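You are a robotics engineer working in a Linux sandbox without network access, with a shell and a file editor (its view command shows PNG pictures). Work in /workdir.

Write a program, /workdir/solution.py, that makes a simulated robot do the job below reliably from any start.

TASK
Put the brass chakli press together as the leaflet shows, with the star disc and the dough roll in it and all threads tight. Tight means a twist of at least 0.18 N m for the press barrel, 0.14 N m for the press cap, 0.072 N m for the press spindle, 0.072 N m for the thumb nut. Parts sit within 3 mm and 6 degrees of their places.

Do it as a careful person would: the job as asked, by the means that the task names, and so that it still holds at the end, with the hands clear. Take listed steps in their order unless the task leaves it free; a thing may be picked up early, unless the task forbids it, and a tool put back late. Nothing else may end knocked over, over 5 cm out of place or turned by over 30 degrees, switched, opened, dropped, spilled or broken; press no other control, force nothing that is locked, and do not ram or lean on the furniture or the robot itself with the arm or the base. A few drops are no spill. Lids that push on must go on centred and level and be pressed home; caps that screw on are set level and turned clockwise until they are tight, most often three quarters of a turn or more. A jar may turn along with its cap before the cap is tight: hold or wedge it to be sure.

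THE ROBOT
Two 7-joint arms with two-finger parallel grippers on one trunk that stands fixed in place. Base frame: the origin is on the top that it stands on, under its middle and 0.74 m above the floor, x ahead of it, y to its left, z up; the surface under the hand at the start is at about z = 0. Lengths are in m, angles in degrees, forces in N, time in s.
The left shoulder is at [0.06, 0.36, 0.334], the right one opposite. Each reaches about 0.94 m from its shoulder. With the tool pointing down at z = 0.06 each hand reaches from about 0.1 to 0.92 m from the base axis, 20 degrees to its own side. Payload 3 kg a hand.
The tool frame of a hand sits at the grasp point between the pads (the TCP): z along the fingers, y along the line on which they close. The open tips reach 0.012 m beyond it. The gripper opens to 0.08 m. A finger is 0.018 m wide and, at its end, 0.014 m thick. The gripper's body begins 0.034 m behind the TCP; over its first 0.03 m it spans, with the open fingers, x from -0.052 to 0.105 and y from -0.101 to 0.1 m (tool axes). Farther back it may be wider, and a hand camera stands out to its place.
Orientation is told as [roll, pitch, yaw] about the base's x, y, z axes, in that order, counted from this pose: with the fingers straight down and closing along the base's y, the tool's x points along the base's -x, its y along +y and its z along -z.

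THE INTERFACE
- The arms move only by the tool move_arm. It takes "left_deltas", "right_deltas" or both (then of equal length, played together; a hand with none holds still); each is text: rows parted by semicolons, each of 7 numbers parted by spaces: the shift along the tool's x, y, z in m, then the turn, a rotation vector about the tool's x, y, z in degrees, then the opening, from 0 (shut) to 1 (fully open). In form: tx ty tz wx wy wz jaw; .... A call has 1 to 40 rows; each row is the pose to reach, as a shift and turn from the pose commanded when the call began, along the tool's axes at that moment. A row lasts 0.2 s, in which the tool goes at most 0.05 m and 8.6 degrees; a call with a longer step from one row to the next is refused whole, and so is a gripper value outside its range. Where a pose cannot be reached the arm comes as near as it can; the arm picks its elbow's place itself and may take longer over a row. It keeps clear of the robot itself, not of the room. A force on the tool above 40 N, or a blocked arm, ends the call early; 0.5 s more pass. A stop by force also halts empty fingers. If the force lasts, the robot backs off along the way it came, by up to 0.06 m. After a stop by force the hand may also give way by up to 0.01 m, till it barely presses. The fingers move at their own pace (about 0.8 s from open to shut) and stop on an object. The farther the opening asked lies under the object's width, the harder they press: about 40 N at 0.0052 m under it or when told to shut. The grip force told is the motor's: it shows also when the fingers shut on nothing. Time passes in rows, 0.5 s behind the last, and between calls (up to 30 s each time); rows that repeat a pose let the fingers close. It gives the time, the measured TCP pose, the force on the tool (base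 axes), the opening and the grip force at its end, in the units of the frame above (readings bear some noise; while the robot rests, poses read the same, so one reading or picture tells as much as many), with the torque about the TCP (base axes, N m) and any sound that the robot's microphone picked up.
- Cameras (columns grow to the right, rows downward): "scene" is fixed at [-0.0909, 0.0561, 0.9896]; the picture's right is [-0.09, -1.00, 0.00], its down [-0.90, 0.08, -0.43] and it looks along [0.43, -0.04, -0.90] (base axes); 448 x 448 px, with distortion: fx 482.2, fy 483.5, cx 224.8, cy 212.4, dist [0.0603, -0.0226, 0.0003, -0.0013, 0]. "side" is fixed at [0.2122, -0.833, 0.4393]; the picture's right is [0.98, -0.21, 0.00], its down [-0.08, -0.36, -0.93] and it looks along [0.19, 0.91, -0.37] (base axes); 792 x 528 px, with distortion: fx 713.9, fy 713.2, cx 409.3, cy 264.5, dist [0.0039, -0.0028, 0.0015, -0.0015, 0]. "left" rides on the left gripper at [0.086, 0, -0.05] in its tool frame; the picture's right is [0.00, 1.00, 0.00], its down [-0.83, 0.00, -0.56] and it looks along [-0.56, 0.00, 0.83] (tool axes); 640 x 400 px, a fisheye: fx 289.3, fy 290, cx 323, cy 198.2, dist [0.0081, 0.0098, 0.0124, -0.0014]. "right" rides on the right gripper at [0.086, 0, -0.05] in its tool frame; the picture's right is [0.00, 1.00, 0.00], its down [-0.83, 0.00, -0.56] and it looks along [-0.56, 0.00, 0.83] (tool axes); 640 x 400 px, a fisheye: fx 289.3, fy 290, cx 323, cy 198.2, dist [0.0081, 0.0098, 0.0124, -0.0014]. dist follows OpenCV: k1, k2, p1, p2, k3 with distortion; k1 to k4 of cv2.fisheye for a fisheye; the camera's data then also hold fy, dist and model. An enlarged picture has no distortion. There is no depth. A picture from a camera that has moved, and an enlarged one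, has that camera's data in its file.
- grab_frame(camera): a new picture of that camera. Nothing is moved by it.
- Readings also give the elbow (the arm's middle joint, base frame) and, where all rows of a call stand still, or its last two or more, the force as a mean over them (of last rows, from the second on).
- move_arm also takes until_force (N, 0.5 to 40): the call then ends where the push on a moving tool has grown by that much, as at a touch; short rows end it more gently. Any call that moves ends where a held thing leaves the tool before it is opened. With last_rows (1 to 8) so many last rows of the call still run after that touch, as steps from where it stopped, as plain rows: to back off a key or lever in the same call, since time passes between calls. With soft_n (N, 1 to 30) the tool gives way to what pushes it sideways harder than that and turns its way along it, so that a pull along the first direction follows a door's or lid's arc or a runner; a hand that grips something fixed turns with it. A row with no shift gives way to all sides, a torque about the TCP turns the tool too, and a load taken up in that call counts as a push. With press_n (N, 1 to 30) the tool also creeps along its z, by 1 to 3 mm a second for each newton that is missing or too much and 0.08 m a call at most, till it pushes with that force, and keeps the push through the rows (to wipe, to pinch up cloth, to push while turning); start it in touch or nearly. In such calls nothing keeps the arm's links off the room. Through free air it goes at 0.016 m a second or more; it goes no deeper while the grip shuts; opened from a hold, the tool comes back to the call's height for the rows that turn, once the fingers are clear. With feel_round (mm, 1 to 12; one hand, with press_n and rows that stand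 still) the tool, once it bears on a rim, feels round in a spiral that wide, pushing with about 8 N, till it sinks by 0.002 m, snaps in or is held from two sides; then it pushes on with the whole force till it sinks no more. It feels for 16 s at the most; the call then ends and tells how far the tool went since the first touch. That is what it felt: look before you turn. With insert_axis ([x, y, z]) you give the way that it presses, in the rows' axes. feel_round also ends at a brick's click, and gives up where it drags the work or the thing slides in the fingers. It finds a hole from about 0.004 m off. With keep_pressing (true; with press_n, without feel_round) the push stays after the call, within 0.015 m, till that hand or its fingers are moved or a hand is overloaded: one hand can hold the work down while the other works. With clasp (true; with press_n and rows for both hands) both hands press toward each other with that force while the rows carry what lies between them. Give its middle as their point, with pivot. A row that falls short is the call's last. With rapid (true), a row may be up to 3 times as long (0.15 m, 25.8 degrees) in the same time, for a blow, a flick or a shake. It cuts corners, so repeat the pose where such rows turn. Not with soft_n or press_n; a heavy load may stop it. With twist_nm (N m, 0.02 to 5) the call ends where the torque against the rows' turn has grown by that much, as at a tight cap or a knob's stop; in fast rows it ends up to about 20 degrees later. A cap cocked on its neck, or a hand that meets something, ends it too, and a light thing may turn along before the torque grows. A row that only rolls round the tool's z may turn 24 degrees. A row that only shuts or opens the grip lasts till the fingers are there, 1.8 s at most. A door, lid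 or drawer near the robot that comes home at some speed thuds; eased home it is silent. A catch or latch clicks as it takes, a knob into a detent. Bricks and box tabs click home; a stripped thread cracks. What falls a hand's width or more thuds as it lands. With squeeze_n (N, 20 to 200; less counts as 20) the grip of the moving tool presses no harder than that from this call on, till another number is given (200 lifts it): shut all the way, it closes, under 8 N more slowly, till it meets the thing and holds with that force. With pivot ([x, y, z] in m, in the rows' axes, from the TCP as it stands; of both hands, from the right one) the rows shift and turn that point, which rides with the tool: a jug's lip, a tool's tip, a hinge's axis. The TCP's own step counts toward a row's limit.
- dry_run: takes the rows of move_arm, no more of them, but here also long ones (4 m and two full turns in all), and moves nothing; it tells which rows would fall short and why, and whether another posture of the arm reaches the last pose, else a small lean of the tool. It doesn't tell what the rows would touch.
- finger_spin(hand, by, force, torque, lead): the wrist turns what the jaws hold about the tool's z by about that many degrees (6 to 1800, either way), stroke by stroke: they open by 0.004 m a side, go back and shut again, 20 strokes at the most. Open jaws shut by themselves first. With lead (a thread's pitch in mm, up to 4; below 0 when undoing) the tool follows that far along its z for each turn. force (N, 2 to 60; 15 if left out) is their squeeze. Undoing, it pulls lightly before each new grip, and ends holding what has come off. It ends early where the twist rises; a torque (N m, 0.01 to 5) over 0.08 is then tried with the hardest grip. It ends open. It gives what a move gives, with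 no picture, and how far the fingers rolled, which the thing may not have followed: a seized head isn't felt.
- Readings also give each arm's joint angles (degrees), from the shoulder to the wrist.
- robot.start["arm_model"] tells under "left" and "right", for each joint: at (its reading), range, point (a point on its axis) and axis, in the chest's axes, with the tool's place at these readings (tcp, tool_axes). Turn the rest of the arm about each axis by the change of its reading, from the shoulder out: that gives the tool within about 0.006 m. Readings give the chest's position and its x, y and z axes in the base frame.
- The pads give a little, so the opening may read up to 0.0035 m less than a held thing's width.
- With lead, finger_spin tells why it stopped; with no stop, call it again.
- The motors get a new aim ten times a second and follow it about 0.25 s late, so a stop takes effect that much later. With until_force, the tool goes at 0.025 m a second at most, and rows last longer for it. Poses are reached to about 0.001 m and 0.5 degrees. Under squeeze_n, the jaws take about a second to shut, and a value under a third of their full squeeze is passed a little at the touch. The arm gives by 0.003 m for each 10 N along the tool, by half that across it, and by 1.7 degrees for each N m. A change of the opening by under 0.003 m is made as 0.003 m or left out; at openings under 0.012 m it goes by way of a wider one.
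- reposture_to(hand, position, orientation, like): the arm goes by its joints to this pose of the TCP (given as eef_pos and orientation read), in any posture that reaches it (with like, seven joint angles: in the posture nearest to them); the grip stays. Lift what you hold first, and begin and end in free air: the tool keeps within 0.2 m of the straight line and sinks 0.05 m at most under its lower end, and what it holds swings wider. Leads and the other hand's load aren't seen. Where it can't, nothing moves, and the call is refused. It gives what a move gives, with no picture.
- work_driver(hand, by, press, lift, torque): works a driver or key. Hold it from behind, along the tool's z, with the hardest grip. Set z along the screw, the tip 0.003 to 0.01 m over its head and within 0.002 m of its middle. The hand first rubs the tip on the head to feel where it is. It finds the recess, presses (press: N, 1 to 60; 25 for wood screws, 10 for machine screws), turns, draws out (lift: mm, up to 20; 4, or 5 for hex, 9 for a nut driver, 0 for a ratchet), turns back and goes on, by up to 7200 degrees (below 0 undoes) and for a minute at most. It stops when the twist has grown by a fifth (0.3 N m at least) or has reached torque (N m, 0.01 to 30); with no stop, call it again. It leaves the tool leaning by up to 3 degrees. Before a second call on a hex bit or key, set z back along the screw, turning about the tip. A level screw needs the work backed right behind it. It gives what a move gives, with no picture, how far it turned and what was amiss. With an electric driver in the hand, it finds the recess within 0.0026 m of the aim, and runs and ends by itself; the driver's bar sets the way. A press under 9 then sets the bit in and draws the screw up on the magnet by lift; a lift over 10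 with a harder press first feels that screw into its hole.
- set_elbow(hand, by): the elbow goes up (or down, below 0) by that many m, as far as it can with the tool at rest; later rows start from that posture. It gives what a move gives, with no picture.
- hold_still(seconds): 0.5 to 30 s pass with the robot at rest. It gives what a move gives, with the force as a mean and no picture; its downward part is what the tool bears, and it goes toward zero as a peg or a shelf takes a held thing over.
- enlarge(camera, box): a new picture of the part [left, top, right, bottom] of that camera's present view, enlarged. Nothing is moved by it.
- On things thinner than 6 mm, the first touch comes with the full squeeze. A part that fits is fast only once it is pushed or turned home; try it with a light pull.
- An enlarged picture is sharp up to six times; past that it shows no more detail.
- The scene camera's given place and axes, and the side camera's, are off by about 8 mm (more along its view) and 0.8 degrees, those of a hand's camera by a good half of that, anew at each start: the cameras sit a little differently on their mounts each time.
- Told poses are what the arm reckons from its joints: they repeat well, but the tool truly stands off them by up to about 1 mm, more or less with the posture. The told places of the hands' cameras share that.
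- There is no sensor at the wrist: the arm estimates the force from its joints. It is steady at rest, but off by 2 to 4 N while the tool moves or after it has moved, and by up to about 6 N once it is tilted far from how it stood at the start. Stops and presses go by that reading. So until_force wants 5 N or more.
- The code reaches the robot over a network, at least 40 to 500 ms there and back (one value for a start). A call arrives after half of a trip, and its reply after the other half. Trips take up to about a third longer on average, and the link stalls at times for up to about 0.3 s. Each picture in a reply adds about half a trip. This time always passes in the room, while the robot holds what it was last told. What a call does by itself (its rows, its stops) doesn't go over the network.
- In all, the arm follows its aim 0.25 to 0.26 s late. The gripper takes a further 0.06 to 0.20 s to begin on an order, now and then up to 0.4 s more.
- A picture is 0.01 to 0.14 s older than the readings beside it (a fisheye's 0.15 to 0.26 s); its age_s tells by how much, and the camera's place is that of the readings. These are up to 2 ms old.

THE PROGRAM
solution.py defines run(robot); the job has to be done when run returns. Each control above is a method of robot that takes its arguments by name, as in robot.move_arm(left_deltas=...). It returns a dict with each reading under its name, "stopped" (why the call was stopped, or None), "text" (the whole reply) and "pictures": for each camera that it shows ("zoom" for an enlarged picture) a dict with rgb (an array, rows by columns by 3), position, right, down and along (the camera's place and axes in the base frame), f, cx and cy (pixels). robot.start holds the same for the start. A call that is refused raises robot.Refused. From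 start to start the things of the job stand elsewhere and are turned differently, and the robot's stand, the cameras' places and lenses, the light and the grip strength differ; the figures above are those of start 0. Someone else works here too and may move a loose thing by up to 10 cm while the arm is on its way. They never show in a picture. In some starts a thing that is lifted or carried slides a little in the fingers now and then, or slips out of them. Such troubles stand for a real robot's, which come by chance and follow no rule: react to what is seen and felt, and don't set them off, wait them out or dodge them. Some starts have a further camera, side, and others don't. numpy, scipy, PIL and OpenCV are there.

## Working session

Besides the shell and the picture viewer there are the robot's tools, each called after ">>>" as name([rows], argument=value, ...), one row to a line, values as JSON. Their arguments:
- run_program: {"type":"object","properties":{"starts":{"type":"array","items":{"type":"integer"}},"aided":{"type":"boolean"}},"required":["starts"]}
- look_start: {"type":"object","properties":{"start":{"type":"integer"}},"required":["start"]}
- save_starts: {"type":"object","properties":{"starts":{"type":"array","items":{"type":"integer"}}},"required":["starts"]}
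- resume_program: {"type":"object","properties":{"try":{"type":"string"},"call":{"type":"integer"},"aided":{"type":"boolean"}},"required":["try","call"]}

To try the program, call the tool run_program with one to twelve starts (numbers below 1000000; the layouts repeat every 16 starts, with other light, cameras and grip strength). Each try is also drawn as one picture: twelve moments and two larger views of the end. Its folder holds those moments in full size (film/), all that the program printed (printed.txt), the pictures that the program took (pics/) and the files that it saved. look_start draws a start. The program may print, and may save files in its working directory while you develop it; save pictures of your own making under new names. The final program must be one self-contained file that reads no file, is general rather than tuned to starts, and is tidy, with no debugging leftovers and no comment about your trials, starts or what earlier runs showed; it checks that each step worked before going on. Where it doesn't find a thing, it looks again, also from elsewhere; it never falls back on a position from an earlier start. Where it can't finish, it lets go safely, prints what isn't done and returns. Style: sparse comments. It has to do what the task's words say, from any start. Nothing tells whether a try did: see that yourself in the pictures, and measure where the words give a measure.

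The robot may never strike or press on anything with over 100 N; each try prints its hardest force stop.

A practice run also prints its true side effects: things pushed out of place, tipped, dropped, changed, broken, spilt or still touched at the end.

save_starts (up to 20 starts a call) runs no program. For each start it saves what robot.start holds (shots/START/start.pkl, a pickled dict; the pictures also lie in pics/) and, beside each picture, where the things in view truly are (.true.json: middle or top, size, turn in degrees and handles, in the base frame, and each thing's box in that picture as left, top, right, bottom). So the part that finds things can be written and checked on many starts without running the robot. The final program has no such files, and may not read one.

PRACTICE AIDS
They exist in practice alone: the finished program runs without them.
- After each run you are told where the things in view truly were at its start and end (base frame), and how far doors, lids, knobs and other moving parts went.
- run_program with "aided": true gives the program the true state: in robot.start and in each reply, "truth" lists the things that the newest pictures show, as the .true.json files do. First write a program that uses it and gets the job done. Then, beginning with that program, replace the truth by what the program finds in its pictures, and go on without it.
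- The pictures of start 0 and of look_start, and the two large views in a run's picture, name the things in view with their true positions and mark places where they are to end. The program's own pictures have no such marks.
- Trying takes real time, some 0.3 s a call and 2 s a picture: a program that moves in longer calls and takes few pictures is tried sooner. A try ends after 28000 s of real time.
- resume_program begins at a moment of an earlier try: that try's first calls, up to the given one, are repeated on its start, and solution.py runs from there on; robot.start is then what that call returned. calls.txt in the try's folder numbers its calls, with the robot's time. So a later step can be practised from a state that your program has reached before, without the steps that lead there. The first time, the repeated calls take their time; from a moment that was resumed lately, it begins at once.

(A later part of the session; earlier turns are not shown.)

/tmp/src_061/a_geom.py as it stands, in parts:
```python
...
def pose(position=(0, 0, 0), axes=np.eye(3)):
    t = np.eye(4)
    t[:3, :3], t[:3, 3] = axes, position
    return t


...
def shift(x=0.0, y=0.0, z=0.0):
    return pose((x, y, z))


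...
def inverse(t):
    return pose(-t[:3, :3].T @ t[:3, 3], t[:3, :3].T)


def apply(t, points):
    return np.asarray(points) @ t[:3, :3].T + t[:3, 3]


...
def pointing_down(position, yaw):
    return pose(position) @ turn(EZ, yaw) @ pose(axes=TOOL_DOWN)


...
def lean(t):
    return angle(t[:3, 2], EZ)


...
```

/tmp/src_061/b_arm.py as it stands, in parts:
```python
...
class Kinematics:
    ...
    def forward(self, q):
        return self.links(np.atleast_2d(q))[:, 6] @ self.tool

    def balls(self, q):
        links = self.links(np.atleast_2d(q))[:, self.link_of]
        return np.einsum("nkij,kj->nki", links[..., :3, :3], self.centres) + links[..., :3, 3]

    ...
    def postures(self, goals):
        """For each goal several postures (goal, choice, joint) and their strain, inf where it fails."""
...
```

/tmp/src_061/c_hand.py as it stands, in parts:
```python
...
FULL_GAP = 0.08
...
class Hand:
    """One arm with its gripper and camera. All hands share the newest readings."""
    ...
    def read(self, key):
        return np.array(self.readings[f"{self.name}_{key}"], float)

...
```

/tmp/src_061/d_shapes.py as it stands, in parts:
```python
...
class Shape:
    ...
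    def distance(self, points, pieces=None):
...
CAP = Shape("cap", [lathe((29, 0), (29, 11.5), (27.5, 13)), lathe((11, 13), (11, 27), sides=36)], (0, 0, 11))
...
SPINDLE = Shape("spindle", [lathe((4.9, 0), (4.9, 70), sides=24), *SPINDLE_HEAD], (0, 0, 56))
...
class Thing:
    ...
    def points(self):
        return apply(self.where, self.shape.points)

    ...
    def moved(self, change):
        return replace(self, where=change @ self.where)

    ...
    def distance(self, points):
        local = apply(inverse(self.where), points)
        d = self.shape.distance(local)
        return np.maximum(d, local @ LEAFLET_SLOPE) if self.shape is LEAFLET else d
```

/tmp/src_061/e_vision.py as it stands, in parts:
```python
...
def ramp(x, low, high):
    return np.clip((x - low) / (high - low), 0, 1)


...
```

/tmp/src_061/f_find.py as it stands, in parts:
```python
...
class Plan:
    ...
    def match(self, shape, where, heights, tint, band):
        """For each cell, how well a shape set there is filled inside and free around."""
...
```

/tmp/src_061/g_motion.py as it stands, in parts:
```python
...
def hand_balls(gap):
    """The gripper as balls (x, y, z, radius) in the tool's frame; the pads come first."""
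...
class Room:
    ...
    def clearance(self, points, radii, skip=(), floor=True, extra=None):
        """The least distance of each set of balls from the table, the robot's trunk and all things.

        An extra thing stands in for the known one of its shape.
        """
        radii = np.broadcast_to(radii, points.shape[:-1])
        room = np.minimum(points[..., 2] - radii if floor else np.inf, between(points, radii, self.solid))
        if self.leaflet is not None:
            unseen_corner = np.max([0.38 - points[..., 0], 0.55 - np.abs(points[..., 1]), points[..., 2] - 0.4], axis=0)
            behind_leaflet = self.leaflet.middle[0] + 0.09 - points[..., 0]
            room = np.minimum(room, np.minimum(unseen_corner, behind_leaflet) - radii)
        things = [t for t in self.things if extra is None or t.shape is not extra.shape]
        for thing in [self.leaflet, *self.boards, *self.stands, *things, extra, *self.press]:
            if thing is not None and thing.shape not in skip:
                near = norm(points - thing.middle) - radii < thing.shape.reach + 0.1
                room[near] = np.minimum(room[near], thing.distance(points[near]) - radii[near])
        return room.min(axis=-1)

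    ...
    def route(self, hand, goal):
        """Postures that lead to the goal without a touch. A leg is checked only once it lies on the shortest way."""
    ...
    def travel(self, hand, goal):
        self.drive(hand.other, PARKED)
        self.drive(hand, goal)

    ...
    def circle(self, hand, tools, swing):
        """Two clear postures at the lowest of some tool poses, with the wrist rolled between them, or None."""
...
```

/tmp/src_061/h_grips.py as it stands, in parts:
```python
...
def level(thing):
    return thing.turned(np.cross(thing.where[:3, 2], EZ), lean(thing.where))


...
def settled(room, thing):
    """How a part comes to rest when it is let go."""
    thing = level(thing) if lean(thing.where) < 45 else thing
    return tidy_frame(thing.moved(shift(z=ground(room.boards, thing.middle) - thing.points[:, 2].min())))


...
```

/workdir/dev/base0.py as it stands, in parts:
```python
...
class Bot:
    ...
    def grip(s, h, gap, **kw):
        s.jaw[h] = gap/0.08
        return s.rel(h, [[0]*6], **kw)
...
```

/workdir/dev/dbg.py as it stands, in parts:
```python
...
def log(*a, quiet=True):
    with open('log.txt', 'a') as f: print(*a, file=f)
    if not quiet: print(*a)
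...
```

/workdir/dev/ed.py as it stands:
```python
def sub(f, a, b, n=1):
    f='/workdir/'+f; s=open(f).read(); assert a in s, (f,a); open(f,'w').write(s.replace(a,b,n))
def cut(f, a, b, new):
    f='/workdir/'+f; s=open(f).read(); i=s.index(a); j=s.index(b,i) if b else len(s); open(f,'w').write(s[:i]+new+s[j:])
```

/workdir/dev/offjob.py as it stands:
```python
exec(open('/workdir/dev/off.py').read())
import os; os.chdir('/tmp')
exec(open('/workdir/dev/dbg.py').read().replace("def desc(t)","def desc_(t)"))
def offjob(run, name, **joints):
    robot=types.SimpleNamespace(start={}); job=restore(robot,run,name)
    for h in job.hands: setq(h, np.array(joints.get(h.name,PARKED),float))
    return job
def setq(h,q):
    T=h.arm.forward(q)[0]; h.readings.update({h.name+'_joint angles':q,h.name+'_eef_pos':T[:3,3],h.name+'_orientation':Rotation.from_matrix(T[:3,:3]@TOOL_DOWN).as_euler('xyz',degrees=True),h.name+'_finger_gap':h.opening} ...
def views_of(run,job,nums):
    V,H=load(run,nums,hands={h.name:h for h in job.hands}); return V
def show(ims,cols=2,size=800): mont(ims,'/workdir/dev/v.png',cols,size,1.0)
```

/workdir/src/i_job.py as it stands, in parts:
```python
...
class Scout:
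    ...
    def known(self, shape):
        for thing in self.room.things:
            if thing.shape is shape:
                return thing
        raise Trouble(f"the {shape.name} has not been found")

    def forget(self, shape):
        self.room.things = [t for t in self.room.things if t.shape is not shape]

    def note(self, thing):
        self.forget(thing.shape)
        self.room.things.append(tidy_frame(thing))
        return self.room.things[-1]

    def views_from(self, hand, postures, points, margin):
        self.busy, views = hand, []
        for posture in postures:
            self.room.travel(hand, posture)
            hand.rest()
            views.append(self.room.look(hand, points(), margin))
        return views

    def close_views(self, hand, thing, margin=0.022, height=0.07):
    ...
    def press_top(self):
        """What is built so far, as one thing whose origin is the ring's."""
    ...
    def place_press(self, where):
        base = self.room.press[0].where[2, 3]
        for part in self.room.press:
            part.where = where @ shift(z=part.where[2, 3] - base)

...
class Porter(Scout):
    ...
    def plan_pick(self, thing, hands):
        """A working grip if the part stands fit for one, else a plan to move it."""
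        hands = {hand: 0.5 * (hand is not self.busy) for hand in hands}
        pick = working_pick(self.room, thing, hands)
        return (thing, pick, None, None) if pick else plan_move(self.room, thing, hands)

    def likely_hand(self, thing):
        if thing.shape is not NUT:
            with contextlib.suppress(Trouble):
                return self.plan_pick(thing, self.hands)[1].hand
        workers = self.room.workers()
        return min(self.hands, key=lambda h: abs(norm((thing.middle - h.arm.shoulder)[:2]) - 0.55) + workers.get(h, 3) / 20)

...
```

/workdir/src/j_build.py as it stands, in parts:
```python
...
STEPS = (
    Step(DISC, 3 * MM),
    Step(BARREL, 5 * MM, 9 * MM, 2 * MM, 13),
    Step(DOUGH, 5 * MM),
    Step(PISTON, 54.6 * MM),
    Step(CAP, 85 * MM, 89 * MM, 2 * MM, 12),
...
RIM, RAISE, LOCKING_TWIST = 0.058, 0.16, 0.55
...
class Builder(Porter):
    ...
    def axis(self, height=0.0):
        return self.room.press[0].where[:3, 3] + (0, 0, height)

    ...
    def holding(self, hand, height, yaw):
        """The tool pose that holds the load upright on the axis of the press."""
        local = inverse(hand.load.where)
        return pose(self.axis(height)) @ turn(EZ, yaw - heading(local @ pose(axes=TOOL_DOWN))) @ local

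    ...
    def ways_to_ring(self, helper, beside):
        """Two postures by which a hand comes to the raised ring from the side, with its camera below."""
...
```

```bash
cd /workdir; cat > /tmp/chk4.py <<'E'
exec(open('/workdir/dev/offjob.py').read())
import re
def qs(run):
    out={}; last={'l':None,'r':None}
    for l in open('/workdir/runs/%s/log.txt'%run):
        m=re.match(r'\s+#(\d+) (\w+).*-> (\w) t.*gap([\d.]+).*q\[([^\]]*)\]',l)
        if m:
            q=np.array(eval(m[5]),float); out[int(m[1])]=(m[2],m[3],last[m[3]],q,float(m[4])); last[m[3]]=q
    return out
def scan(run,calls=None,limit=0.03):
    job=offjob(run,'known'); L=job.room.leaflet
    for n,(kind,s,a,b,gap) in qs(run).items():
        if a is None or (calls and n not in calls) or (not calls and kind!='reposture_to'): continue
        h=job.hands[s=='r']; Q=np.linspace(a,b,30); T=h.arm.forward(Q); B=hand_balls(gap)
        P=np.einsum('nij,kj->nki',T[:,:3,:3],B[:,:3])+T[:,None,:3,3]
        d=L.distance(P)-B[:,3]; i,k=np.unravel_index(d.argmin(),d.shape)
        A=h.arm.balls(Q); e=L.distance(A)-h.arm.radii; j,m=np.unravel_index(e.argmin(),e.shape)
        if calls or min(d.min(),e.min())<limit:
            print(run[-12:],n,s,'hand %.0f at %.2f'%(d.min()*1e3,i/29),(B[k]*1e3).round(),(apply(inverse(L.where),P[i,k])*1e3).round(),'| arm %.0f at %.2f'%(e.min()*1e3,j/29),m,(apply(inverse(L.where),A[j,m])*1e3).round(),'span %d'%np.abs(a-b).max())
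print('--- nudged')
for run,calls in (('053_start11',(127,128,130)),('055_start2',(129,)),('056_start7',(297,)),('060_start11',(128,129)),('061_start114',(130,)),('061_start119',(253,254))): scan(run,calls)
print('--- all near')
for s in (112,113,114,115,118,119,120,121,122,125,126,127): scan('061_start%d'%s,limit=0.026)
E
timeout 550 python3 /tmp/chk4.py 2>&1 | head -70
```

```text
--- nudged
053_start11 127 r hand 27 at 0.48 [ 14.  63. -55.  18.] [  55. -255.  155.] | arm 64 at 0.14 16 [  10. -324.  212.] span 9
053_start11 128 r hand 11 at 1.00 [-12.  84. -55.  18.] [  73. -225.  155.] | arm 73 at 1.00 16 [  26. -289.  250.] span 6
053_start11 130 r hand 41 at 0.69 [ -40.   35. -135.   28.] [  49. -134.  190.] | arm 58 at 0.86 18 [  66. -101.  282.] span 32
055_start2 129 l hand 10 at 0.00 [ 6. 44.  9.  3.] [  9. -63.  36.] | arm 110 at 0.00 16 [-73. -68. 173.] span 1
056_start7 297 r hand 6 at 0.00 [ -40.  -35. -135.   28.] [17. 28. 83.] | arm 21 at 0.00 18 [ 29. 113. 164.] span 74
060_start11 128 r hand 15 at 0.83 [ 11.  84. -55.  18.] [  77. -243.  166.] | arm 62 at 0.00 16 [  17. -301.  218.] span 9
060_start11 129 r hand 15 at 0.10 [-12.  91. -44.  10.] [  73. -226.  147.] | arm 78 at 0.48 16 [  12. -189.  239.] span 35
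061_start114 130 l hand 9 at 0.00 [ 6. 44.  9.  3.] [ 12. -94.  39.] | arm 109 at 0.00 16 [-69. -98. 177.] span 1
061_start119 253 r hand 127 at 0.97 [ 12. -91. -44.  10.] [ 64. 294. 328.] | arm 216 at 0.83 16 [-49. 286. 392.] span 42
061_start119 254 r hand 28 at 0.66 [-12. -84. -55.  18.] [ 42.  34. 139.] | arm 55 at 1.00 18 [  5.  70. 190.] span 42
--- all near
061_start112 118 r hand 15 at 0.90 [ 93.   0. -61.  25.] [ 23. -42. 103.] | arm 92 at 1.00 16 [-29. -43. 205.] span 239
061_start112 424 r hand 79 at 1.00 [  11.  -84. -100.   18.] [  3. -51. 172.] | arm 22 at 1.00 18 [  51. -206.  197.] span 111
061_start112 425 r hand 79 at 0.00 [  11.  -84. -100.   18.] [  3. -51. 172.] | arm 22 at 0.00 18 [  51. -206.  197.] span 9
061_start112 437 r hand 79 at 1.00 [  11.  -84. -100.   18.] [  3. -51. 172.] | arm 22 at 1.00 18 [  51. -206.  197.] span 9
061_start112 438 r hand 79 at 0.00 [  11.  -84. -100.   18.] [  3. -51. 172.] | arm 22 at 0.00 18 [  51. -206.  197.] span 111
061_start113 135 r hand 15 at 0.00 [ 93.   0. -61.  25.] [  32. -110.  113.] | arm 78 at 0.00 18 [  64. -110.  313.] span 79
061_start118 190 l hand 24 at 0.52 [ 93.   0. -61.  25.] [  66. -259.  177.] | arm 96 at 0.76 16 [   5. -329.  260.] span 93
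061_start118 195 l hand 21 at 1.00 [ 12.  91. -44.  10.] [  57. -231.  134.] | arm 117 at 1.00 16 [ -61. -235.  203.] span 67
061_start119 149 r hand 19 at 1.00 [ -40.   35. -135.   28.] [  60. -102.  166.] | arm 41 at 1.00 16 [  27. -132.  197.] span 34
061_start119 260 r hand 7 at 0.00 [ -40.  -35. -135.   28.] [12. 26. 78.] | arm 22 at 0.00 18 [ 24. 110. 160.] span 81
061_start120 594 r hand 16 at 0.97 [-12. -91. -44.  10.] [  75. -219.  151.] | arm 109 at 0.97 16 [ -17. -216.  252.] span 104
061_start120 597 r hand 17 at 0.00 [-12. -91. -44.  10.] [  63. -222.  136.] | arm 109 at 1.00 16 [ -28. -221.  237.] span 99
061_start120 602 r hand 9 at 1.00 [ 93.   0. -61.  25.] [ 105. -244.  110.] | arm 47 at 1.00 16 [  27. -260.  206.] span 109
061_start120 612 r hand 9 at 0.00 [ 93.   0. -61.  25.] [ 100. -244.  138.] | arm 69 at 0.00 16 [  19. -259.  233.] span 92
061_start120 622 r hand 10 at 0.45 [ -40.   35. -135.   28.] [  32. -248.  110.] | arm 20 at 0.10 16 [   8. -280.  131.] span 9
061_start121 114 r hand 15 at 1.00 [ -40.  -35. -135.   28.] [ 64. -71. 165.] | arm 44 at 1.00 16 [ 17. -55. 186.] span 48
061_start121 589 l hand 12 at 0.00 [ -40.   35. -135.   28.] [  12. -240.   85.] | arm 26 at 0.00 19 [  33. -270.  186.] span 83
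061_start121 642 r hand 21 at 1.00 [-12. -91. -44.  10.] [  54. -238.  131.] | arm 114 at 1.00 16 [ -36. -236.  234.] span 100
061_start121 645 r hand 21 at 0.00 [-12. -91. -44.  10.] [  54. -238.  131.] | arm 114 at 0.48 16 [ -36. -236.  233.] span 96
061_start121 678 r hand 14 at 0.83 [ 11.  84. -55.  18.] [  59. -242.  139.] | arm 72 at 0.83 16 [  13. -313.  229.] span 94
061_start121 682 r hand 15 at 0.31 [-12.  91. -44.  10.] [  60. -235.  128.] | arm 63 at 1.00 16 [  14. -319.  216.] span 108
061_start121 708 l hand 19 at 0.76 [ 93.   0. -61.  25.] [  17. -131.  100.] | arm 90 at 1.00 16 [ -32. -110.  197.] span 79
061_start121 726 l hand 11 at 0.28 [-12.  84. -55.  18.] [  16. -194.   73.] | arm 33 at 0.00 17 [  27. -283.  181.] span 138
061_start125 422 r hand 75 at 1.00 [  11.  -84. -100.   18.] [  9. -33. 174.] | arm 24 at 1.00 18 [  50. -190.  200.] span 8
061_start125 423 r hand 75 at 0.00 [  11.  -84. -100.   18.] [  9. -33. 174.] | arm 24 at 0.00 18 [  50. -190.  200.] span 107
061_start126 598 l hand 19 at 0.62 [ 93.   0. -61.  25.] [  51. -218.  149.] | arm 118 at 0.41 16 [ -40. -221.  234.] span 93
061_start126 602 l hand 15 at 0.41 [ 93.   0. -61.  25.] [  51. -211.  142.] | arm 107 at 1.00 16 [ -36. -215.  222.] span 94
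```

```bash
cd /workdir; cat dev/par.sh dev/planall.py; rm -rf /tmp/src_062; cp -r src /tmp/src_062; ls -d runs/028* runs/031* | tr '\n' ' '; nproc
```

```text
#!/bin/bash
# par.sh script : runs it on all 16 layouts on two cores
cd /workdir; export OMP_NUM_THREADS=1 OPENBLAS_NUM_THREADS=1
python3 $1 0 1 2 3 4 5 6 7 > /tmp/pa1.txt 2>&1 & python3 $1 8 9 10 11 12 13 14 15 > /tmp/pa2.txt 2>&1; wait; cat /tmp/pa1.txt /tmp/pa2.txt
exec(open('/workdir/dev/offjob.py').read())
RUNS={s:('028' if s<4 else '031')+'_start%d'%s for s in range(16)}
sel=[int(a) for a in sys.argv[1:]] or range(16)
for s in sel:
    job=offjob(RUNS[s],'known'); room=job.room; out=[]
    for shape in LOOSE:
        t0=time.process_time(); txt=''
        if os.environ.get('FLIP') and shape not in (DISC,BARREL): break
        try:
            for _ in range(4):
                t=job.known(shape)
                if lean(t.where)<6 and shape is not SPINDLE: t=job.note(level(t))
                if shape is BARREL and _==0 and os.environ.get('FLIP'): t=job.note(flipped(t))
                thing,pick,place,post=job.plan_pick(t,job.hands); job.busy=pick.hand
                txt+='%s(%d°,s%d,b%d,w%d,c%.1f)'%(pick.hand.name[0].upper(),lean(t.where),pick.grip.slant,pick.grip.back,1000*pick.grip.width,pick.cost) if place is not None else pick.hand.name[0].upper()+'%.0f'%pick.cost
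                if place is None: break
                th=Thing(shape,place); th=level(th) if lean(place)<45 else th
                job.note(settled(room,Thing(shape,place))); txt+='>[%d,%d,%d°]'%(*(1000*place[:2,3]),lean(place))
        except Trouble as e: txt+='!!!'+str(e)
        job.forget(shape)
        st=[x for x in STEPS if x.shape is shape][0]; room.press.append(Thing(shape,pose(job.axis(st.seat))))
        out.append('%s:%s'%(shape.name.split()[0],txt)+('' if time.process_time()-t0<5 else ' %.0fs'%(time.process_time()-t0)))
    print(s,' '.join(out),flush=True)
runs/028_start0 runs/028_start1 runs/028_start2 runs/028_start3 runs/031_start10 runs/031_start11 runs/031_start12 runs/031_start13 runs/031_start14 runs/031_start15 runs/031_start4 runs/031_start5 runs/031_start6 runs/031_start7 runs/031_start8 runs/031_start9 2
```

```bash
cd /workdir; cat > dev/planall2.py <<'E'
exec(open('/workdir/dev/offjob.py').read())
RUNS={s:('028' if s<4 else '031')+'_start%d'%s for s in range(16)}
LEAST=[]
def repose(h,q,splits=2):
    T=h.arm.forward(np.linspace(h.joints,q,25)); B=hand_balls(h.opening)
    P=np.einsum('nij,kj->nki',T[:,:3,:3],B[:,:3])+T[:,None,:3,3]
    LEAST.append((room.leaflet.distance(P)-B[:,3])[P[...,2]>0.06].min()); setq(h,np.array(q))
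Hand.repose=repose; Hand.rest=lambda *a:None; Hand.look=lambda *a:None
def jaws(h,o): h.opening=float(min(o,FULL_GAP)); setq(h,h.joints)
Hand.jaws=jaws
for s in [int(a) for a in sys.argv[1:]]:
    job=offjob(RUNS[s],'known'); room=job.room; out=[]; LEAST.clear()
    for st in STEPS:
        shape=st.shape; txt=''
        try:
            for _ in range(5):
                t=job.known(shape)
                if lean(t.where)<6 and shape is not SPINDLE: t=job.note(level(t))
                h=job.likely_hand(t); h.jaws(FULL_GAP); job.close_views(h,t)
                thing,pick,place,post=job.plan_pick(t,job.hands); h=job.busy=pick.hand
                h.jaws(pick.opening); room.travel(h,pick.postures[0]); h.repose(pick.postures[1]); h.opening=pick.grip.width
                h.load=thing.moved(inverse(h.tool)); job.forget(shape); h.repose(pick.postures[2])
                txt+=h.name[0].upper()+'%.0f'%pick.cost
                if place is None: break
                room.travel(h,post[0]); h.repose(post[1]); h.load=None; h.opening=pick.opening; h.repose(post[2])
                job.note(settled(room,Thing(shape,place))); txt+='>'
            P=room.circle(h,[job.holding(h,job.press_top().shape.height+0.06,y) for y in range(0,360,20)],120)
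            job.views_from(h,P,lambda:0,0)
        except Trouble as e: txt+='!!!'+str(e)
        for x in job.hands: x.load=None
        job.forget(shape); room.press.append(Thing(shape,pose(job.axis(st.seat))))
        try:
            job.close_views(h,job.press_top())
            if shape is CAP:
                keep=h.joints; stand=room.press[0].where.copy(); n=0
                for yaw in range(0,360,90):
                    q,c=room.postures(h,[[pointing_down(job.axis(0.09+RAISE),yaw)]])
                    if np.isfinite(c[0]):
                        setq(h,q[0,0]); job.place_press(shift(z=RAISE)@stand)
                        try: b,a=job.ways_to_ring(h.other,h.joints); room.route(h.other,b); n+=1
                        except Trouble: txt+='(x)'
                        job.place_press(stand)
                txt+=' lock%d'%n; setq(h,keep)
        except Trouble as e: txt+='!!!'+str(e)
        out.append('%s:%s'%(shape.name.split()[0],txt))
    print(s,' '.join(out),'| least',np.sort(np.array(LEAST)*1e3)[:3].round(),flush=True)
E
time timeout 570 dev/par.sh dev/planall2.py | tee /tmp/plan_before.txt | cut -c1-260
```

```text
0 star:R1 barrel:R1>R2 dough:R1 piston:R1>R1 cap:L4 lock4 spindle:L2 crank:L6 thumb:L4 | least [11. 14. 14.]
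1 star:R1 barrel:R2>R0 dough:R1 piston:R3>R0 cap:R2 lock4 spindle:R1 crank:R1>R5 thumb:L3>R3 | least [14. 14. 20.]
2 star:R0 barrel:R5>R2>R0 dough:R0 piston:R1 cap:R3 lock4 spindle:L2 crank:L2>L4 thumb:R3 | least [ 9.  9. 22.]
3 star:R0 barrel:L3>L2 dough:R1 piston:R0 cap:L3 lock4 spindle:L2 crank:L4 thumb:L5>L5>L3 | least [21. 21. 39.]
4 star:R0 barrel:R1>R2 dough:R0 piston:R1 cap:L4 lock4 spindle:L2 crank:L1>L8 thumb:R7>L7>L3 | least [12. 16. 21.]
5 star:R0 barrel:R2>R2 dough:R2>R0 piston:R2>R0 cap:L3 lock4 spindle:L2 crank:L2>L4 thumb:R2>R4>L3 | least [19. 19. 20.]
6 star:R1 barrel:L3>L3 dough:R0 piston:R1>R0 cap:R5 lock4 spindle:R3 crank:R4 thumb:L6 | least [23. 23. 44.]
7 star:R0 barrel:L1>R2>R1 dough:R1>R1 piston:R0 cap:L3 lock4 spindle:L2 crank:L1>L5 thumb:L3>L3 | least [ 4.  4. 13.]
8 star:R2 barrel:R2>L1 dough:R2 piston:R2 cap:L4>L3 lock4 spindle:L1 crank:R5>L6 thumb:L3 | least [2. 2. 2.]
9 star:R0 barrel:R2>R1 dough:R0 piston:R0 cap:L3 lock4 spindle:L2 crank:L8>L7 thumb:R2>R5>L3 | least [ 7.  7. 10.]
10 star:R1 barrel:L3>R1 dough:R1>R1 piston:R3 cap:L3 lock4 spindle:L1 crank:L1>L3 thumb:L3 | least [10. 16. 16.]
11 star:R2 barrel:R5>L1 dough:R2>R2>R2 piston:R1>R2 cap:L3>L3 lock4 spindle:L1 crank:L2>L4 thumb:L3 | least [15. 15. 15.]
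12 star:R0 barrel:R1>R0 dough:R0 piston:R1>R0 cap:L3 lock4 spindle:L2 crank:L5 thumb:L3 | least [12. 13. 15.]
13 star:R0 barrel:R2>R0 dough:R0 piston:R1>R0 cap:L3 lock4 spindle:L2 crank:L1>L4 thumb:L3 | least [ 6.  6. 11.]
14 star:L1 barrel:L2>R2 dough:R3 piston:R2 cap:L2 lock4 spindle:L1 crank:L2>L3 thumb:L2 | least [6. 6. 9.]
15 star:R0 barrel:R3>R1 dough:R0 piston:R1 cap:L3 lock4 spindle:L2 crank:L4 thumb:L3 | least [14. 14. 15.]
real	4m42.048s
user	8m33.796s
sys	0m28.320s
```

```bash
cd /workdir; python3 - <<'E'
exec(open('dev/ed.py').read())
sub('src/g_motion.py','''            room = np.minimum(room, np.minimum(unseen_corner, behind_leaflet) - radii)
''','''            # The tall leaflet gets a wider berth, as long as the work can be done with it.
            berth = 0.012 * ramp(points[..., 2], 0.03, 0.07) * (self.setbacks < 3)
            room = np.minimum(room, np.minimum(unseen_corner, behind_leaflet) - radii)
            room = np.minimum(room, self.leaflet.distance(points) - radii - berth)
''')
sub('src/g_motion.py','''[self.leaflet, *self.boards, *self.stands, *things, extra, *self.press]''','''[*self.boards, *self.stands, *things, extra, *self.press]''')
E
time timeout 570 dev/par.sh dev/planall2.py | tee /tmp/plan_after.txt | cut -c1-260
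```

```text
0 star:R1 barrel:R2>R2 dough:R1 piston:R1>R1 cap:L4 lock4 spindle:L2 crank:L6 thumb:L4 | least [32. 32. 43.]
1 star:R1 barrel:R2>R0 dough:R1 piston:R3>R0 cap:R2 lock4 spindle:R1 crank:R1>R5 thumb:L3>R3 | least [37. 38. 39.]
2 star:R0 barrel:!!!the barrel cannot be taken where it lies dough:R0 piston:R1 cap:R3 lock4 spindle:L2 crank:L2>L4 thumb:R3 | least [29. 29. 39.]
3 star:R0 barrel:L3>L2 dough:R1 piston:R0 cap:L3 lock4 spindle:L2 crank:L4 thumb:L5>L5>L3 | least [21. 21. 39.]
4 star:R0 barrel:R1>R2 dough:R0 piston:R1 cap:L4 lock4 spindle:L2 crank:L1>L8 thumb:R7>L7>R3 | least [21. 21. 25.]
5 star:R0 barrel:R2>R2 dough:R2>R0 piston:R2>R0 cap:L3 lock4 spindle:L2 crank:L2>L4 thumb:R2>R4>L3 | least [19. 19. 24.]
6 star:R1 barrel:L3>L3 dough:R0 piston:R1>R0 cap:R5 lock4 spindle:R3 crank:R4 thumb:L6 | least [23. 23. 44.]
7 star:R0 barrel:L1>R2>R1 dough:R2>R3>R1 piston:R0 cap:L3 lock4 spindle:L2 crank:L1>L5 thumb:L3>L3 | least [27. 29. 34.]
Traceback (most recent call last):
  File "/workdir/dev/planall2.py", line 27, in <module>
    P=room.circle(h,[job.holding(h,job.press_top().shape.height+0.06,y) for y in range(0,360,20)],120)
                     ~~~~~~~~~~~^^^^^^^^^^^^^^^^^^^^^^^^^^^^^^^^^^^^^^^
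  File "/workdir/src/j_build.py", line 58, in holding
    local = inverse(hand.load.where)
                    ^^^^^^^^^^^^^^^
AttributeError: 'NoneType' object has no attribute 'where'
real	4m51.276s
user	6m37.724s
sys	0m25.779s
```

```bash
cd /workdir; python3 - <<'E'
exec(open('dev/ed.py').read())
sub('src/g_motion.py','''            # The tall leaflet gets a wider berth, as long as the work can be done with it.
            berth = 0.012 * ramp(points[..., 2], 0.03, 0.07) * (self.setbacks < 3)
            room = np.minimum(room, np.minimum(unseen_corner, behind_leaflet) - radii)
            room = np.minimum(room, self.leaflet.distance(points) - radii - berth)
''','''            room = np.minimum(room, np.minimum(unseen_corner, behind_leaflet) - radii)
            # The tall leaflet gets up to twice the usual berth.
            apart = self.leaflet.distance(points) - radii
            room = np.minimum(room, apart - np.clip(apart / 2, 0, 0.012))
''')
E
time timeout 570 dev/par.sh dev/planall2.py | tee /tmp/plan_after.txt | cut -c1-260
```

```text
0 star:R1 barrel:R1>R2 dough:R1 piston:R1>R1 cap:L4 lock4 spindle:L2 crank:L6 thumb:L4 | least [12. 12. 21.]
1 star:R1 barrel:R2>R0 dough:R1 piston:R3>R0 cap:R2 lock4 spindle:R1 crank:R1>R5 thumb:L3>R3 | least [37. 38. 39.]
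2 star:R0 barrel:R5>R2>R2 dough:R0 piston:R1 cap:R3 lock4 spindle:L2 crank:L2>L4 thumb:R3 | least [ 9.  9. 22.]
3 star:R0 barrel:R3>R2 dough:R1 piston:R0 cap:L3 lock4 spindle:L2 crank:L4 thumb:L5>L5>L3 | least [21. 21. 42.]
4 star:R0 barrel:R1>R2 dough:R0 piston:R1 cap:L4 lock4 spindle:L2 crank:L1>L8 thumb:R7>L7>R3 | least [21. 21. 25.]
5 star:R0 barrel:R2>R2 dough:R2>R0 piston:R2>R0 cap:L3 lock4 spindle:L2 crank:L2>L4 thumb:R2>L5>R2 | least [13. 13. 25.]
6 star:R1 barrel:L3>L3 dough:R0 piston:R1>R0 cap:R5 lock4 spindle:R3 crank:R4 thumb:L6 | least [23. 23. 44.]
7 star:R0 barrel:L1>R2>R1 dough:R1>R1 piston:R0 cap:L3 lock4 spindle:L2 crank:L1>L5 thumb:L3>L3 | least [ 3.  3. 12.]
8 star:R2 barrel:R2>L1 dough:R2 piston:R2 cap:L4>L3 lock4 spindle:L1 crank:L7>L5 thumb:L3 | least [3. 3. 3.]
9 star:R0 barrel:R3>R1 dough:R0 piston:R0 cap:L3 lock4 spindle:L2 crank:L8>L4 thumb:R2>L6>R3 | least [ 7.  7. 15.]
10 star:R1 barrel:L3>R1 dough:R1>R1 piston:R3 cap:L3 lock4 spindle:L1 crank:L1>L3 thumb:L3 | least [16. 16. 25.]
11 star:R2 barrel:R5>L1 dough:R2>R2>R2 piston:R1>R2 cap:L3>L3 lock4 spindle:L1 crank:L2>L4 thumb:L3 | least [15. 21. 22.]
12 star:R0 barrel:R1>R1 dough:R0 piston:R1>R0 cap:L3 lock4 spindle:L2 crank:L5 thumb:L3 | least [13. 13. 21.]
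13 star:R0 barrel:R2>R0 dough:R0 piston:R1>R0 cap:L3 lock4 spindle:L2 crank:L1>L4 thumb:L3 | least [20. 20. 23.]
14 star:L1 barrel:L3>R2 dough:R3 piston:R2 cap:L2 lock4 spindle:L1 crank:L2>L3 thumb:L2 | least [ 9.  9. 18.]
15 star:R0 barrel:L3>R2 dough:R0 piston:R1 cap:L3 lock4 spindle:L2 crank:L4 thumb:L3 | least [14. 14. 15.]
real	4m18.656s
user	7m50.330s
sys	0m25.122s
```

```bash
cd /workdir; cat src/*.py > solution.py; python3 -m py_compile solution.py; diff /tmp/solution_062.py solution.py
```

```text
1104a1105,1107
>             # The tall leaflet gets up to twice the usual berth.
>             apart = self.leaflet.distance(points) - radii
>             room = np.minimum(room, apart - np.clip(apart / 2, 0, 0.012))
1106c1109
<         for thing in [self.leaflet, *self.boards, *self.stands, *things, extra, *self.press]:
---
>         for thing in [*self.boards, *self.stands, *things, extra, *self.press]:
```

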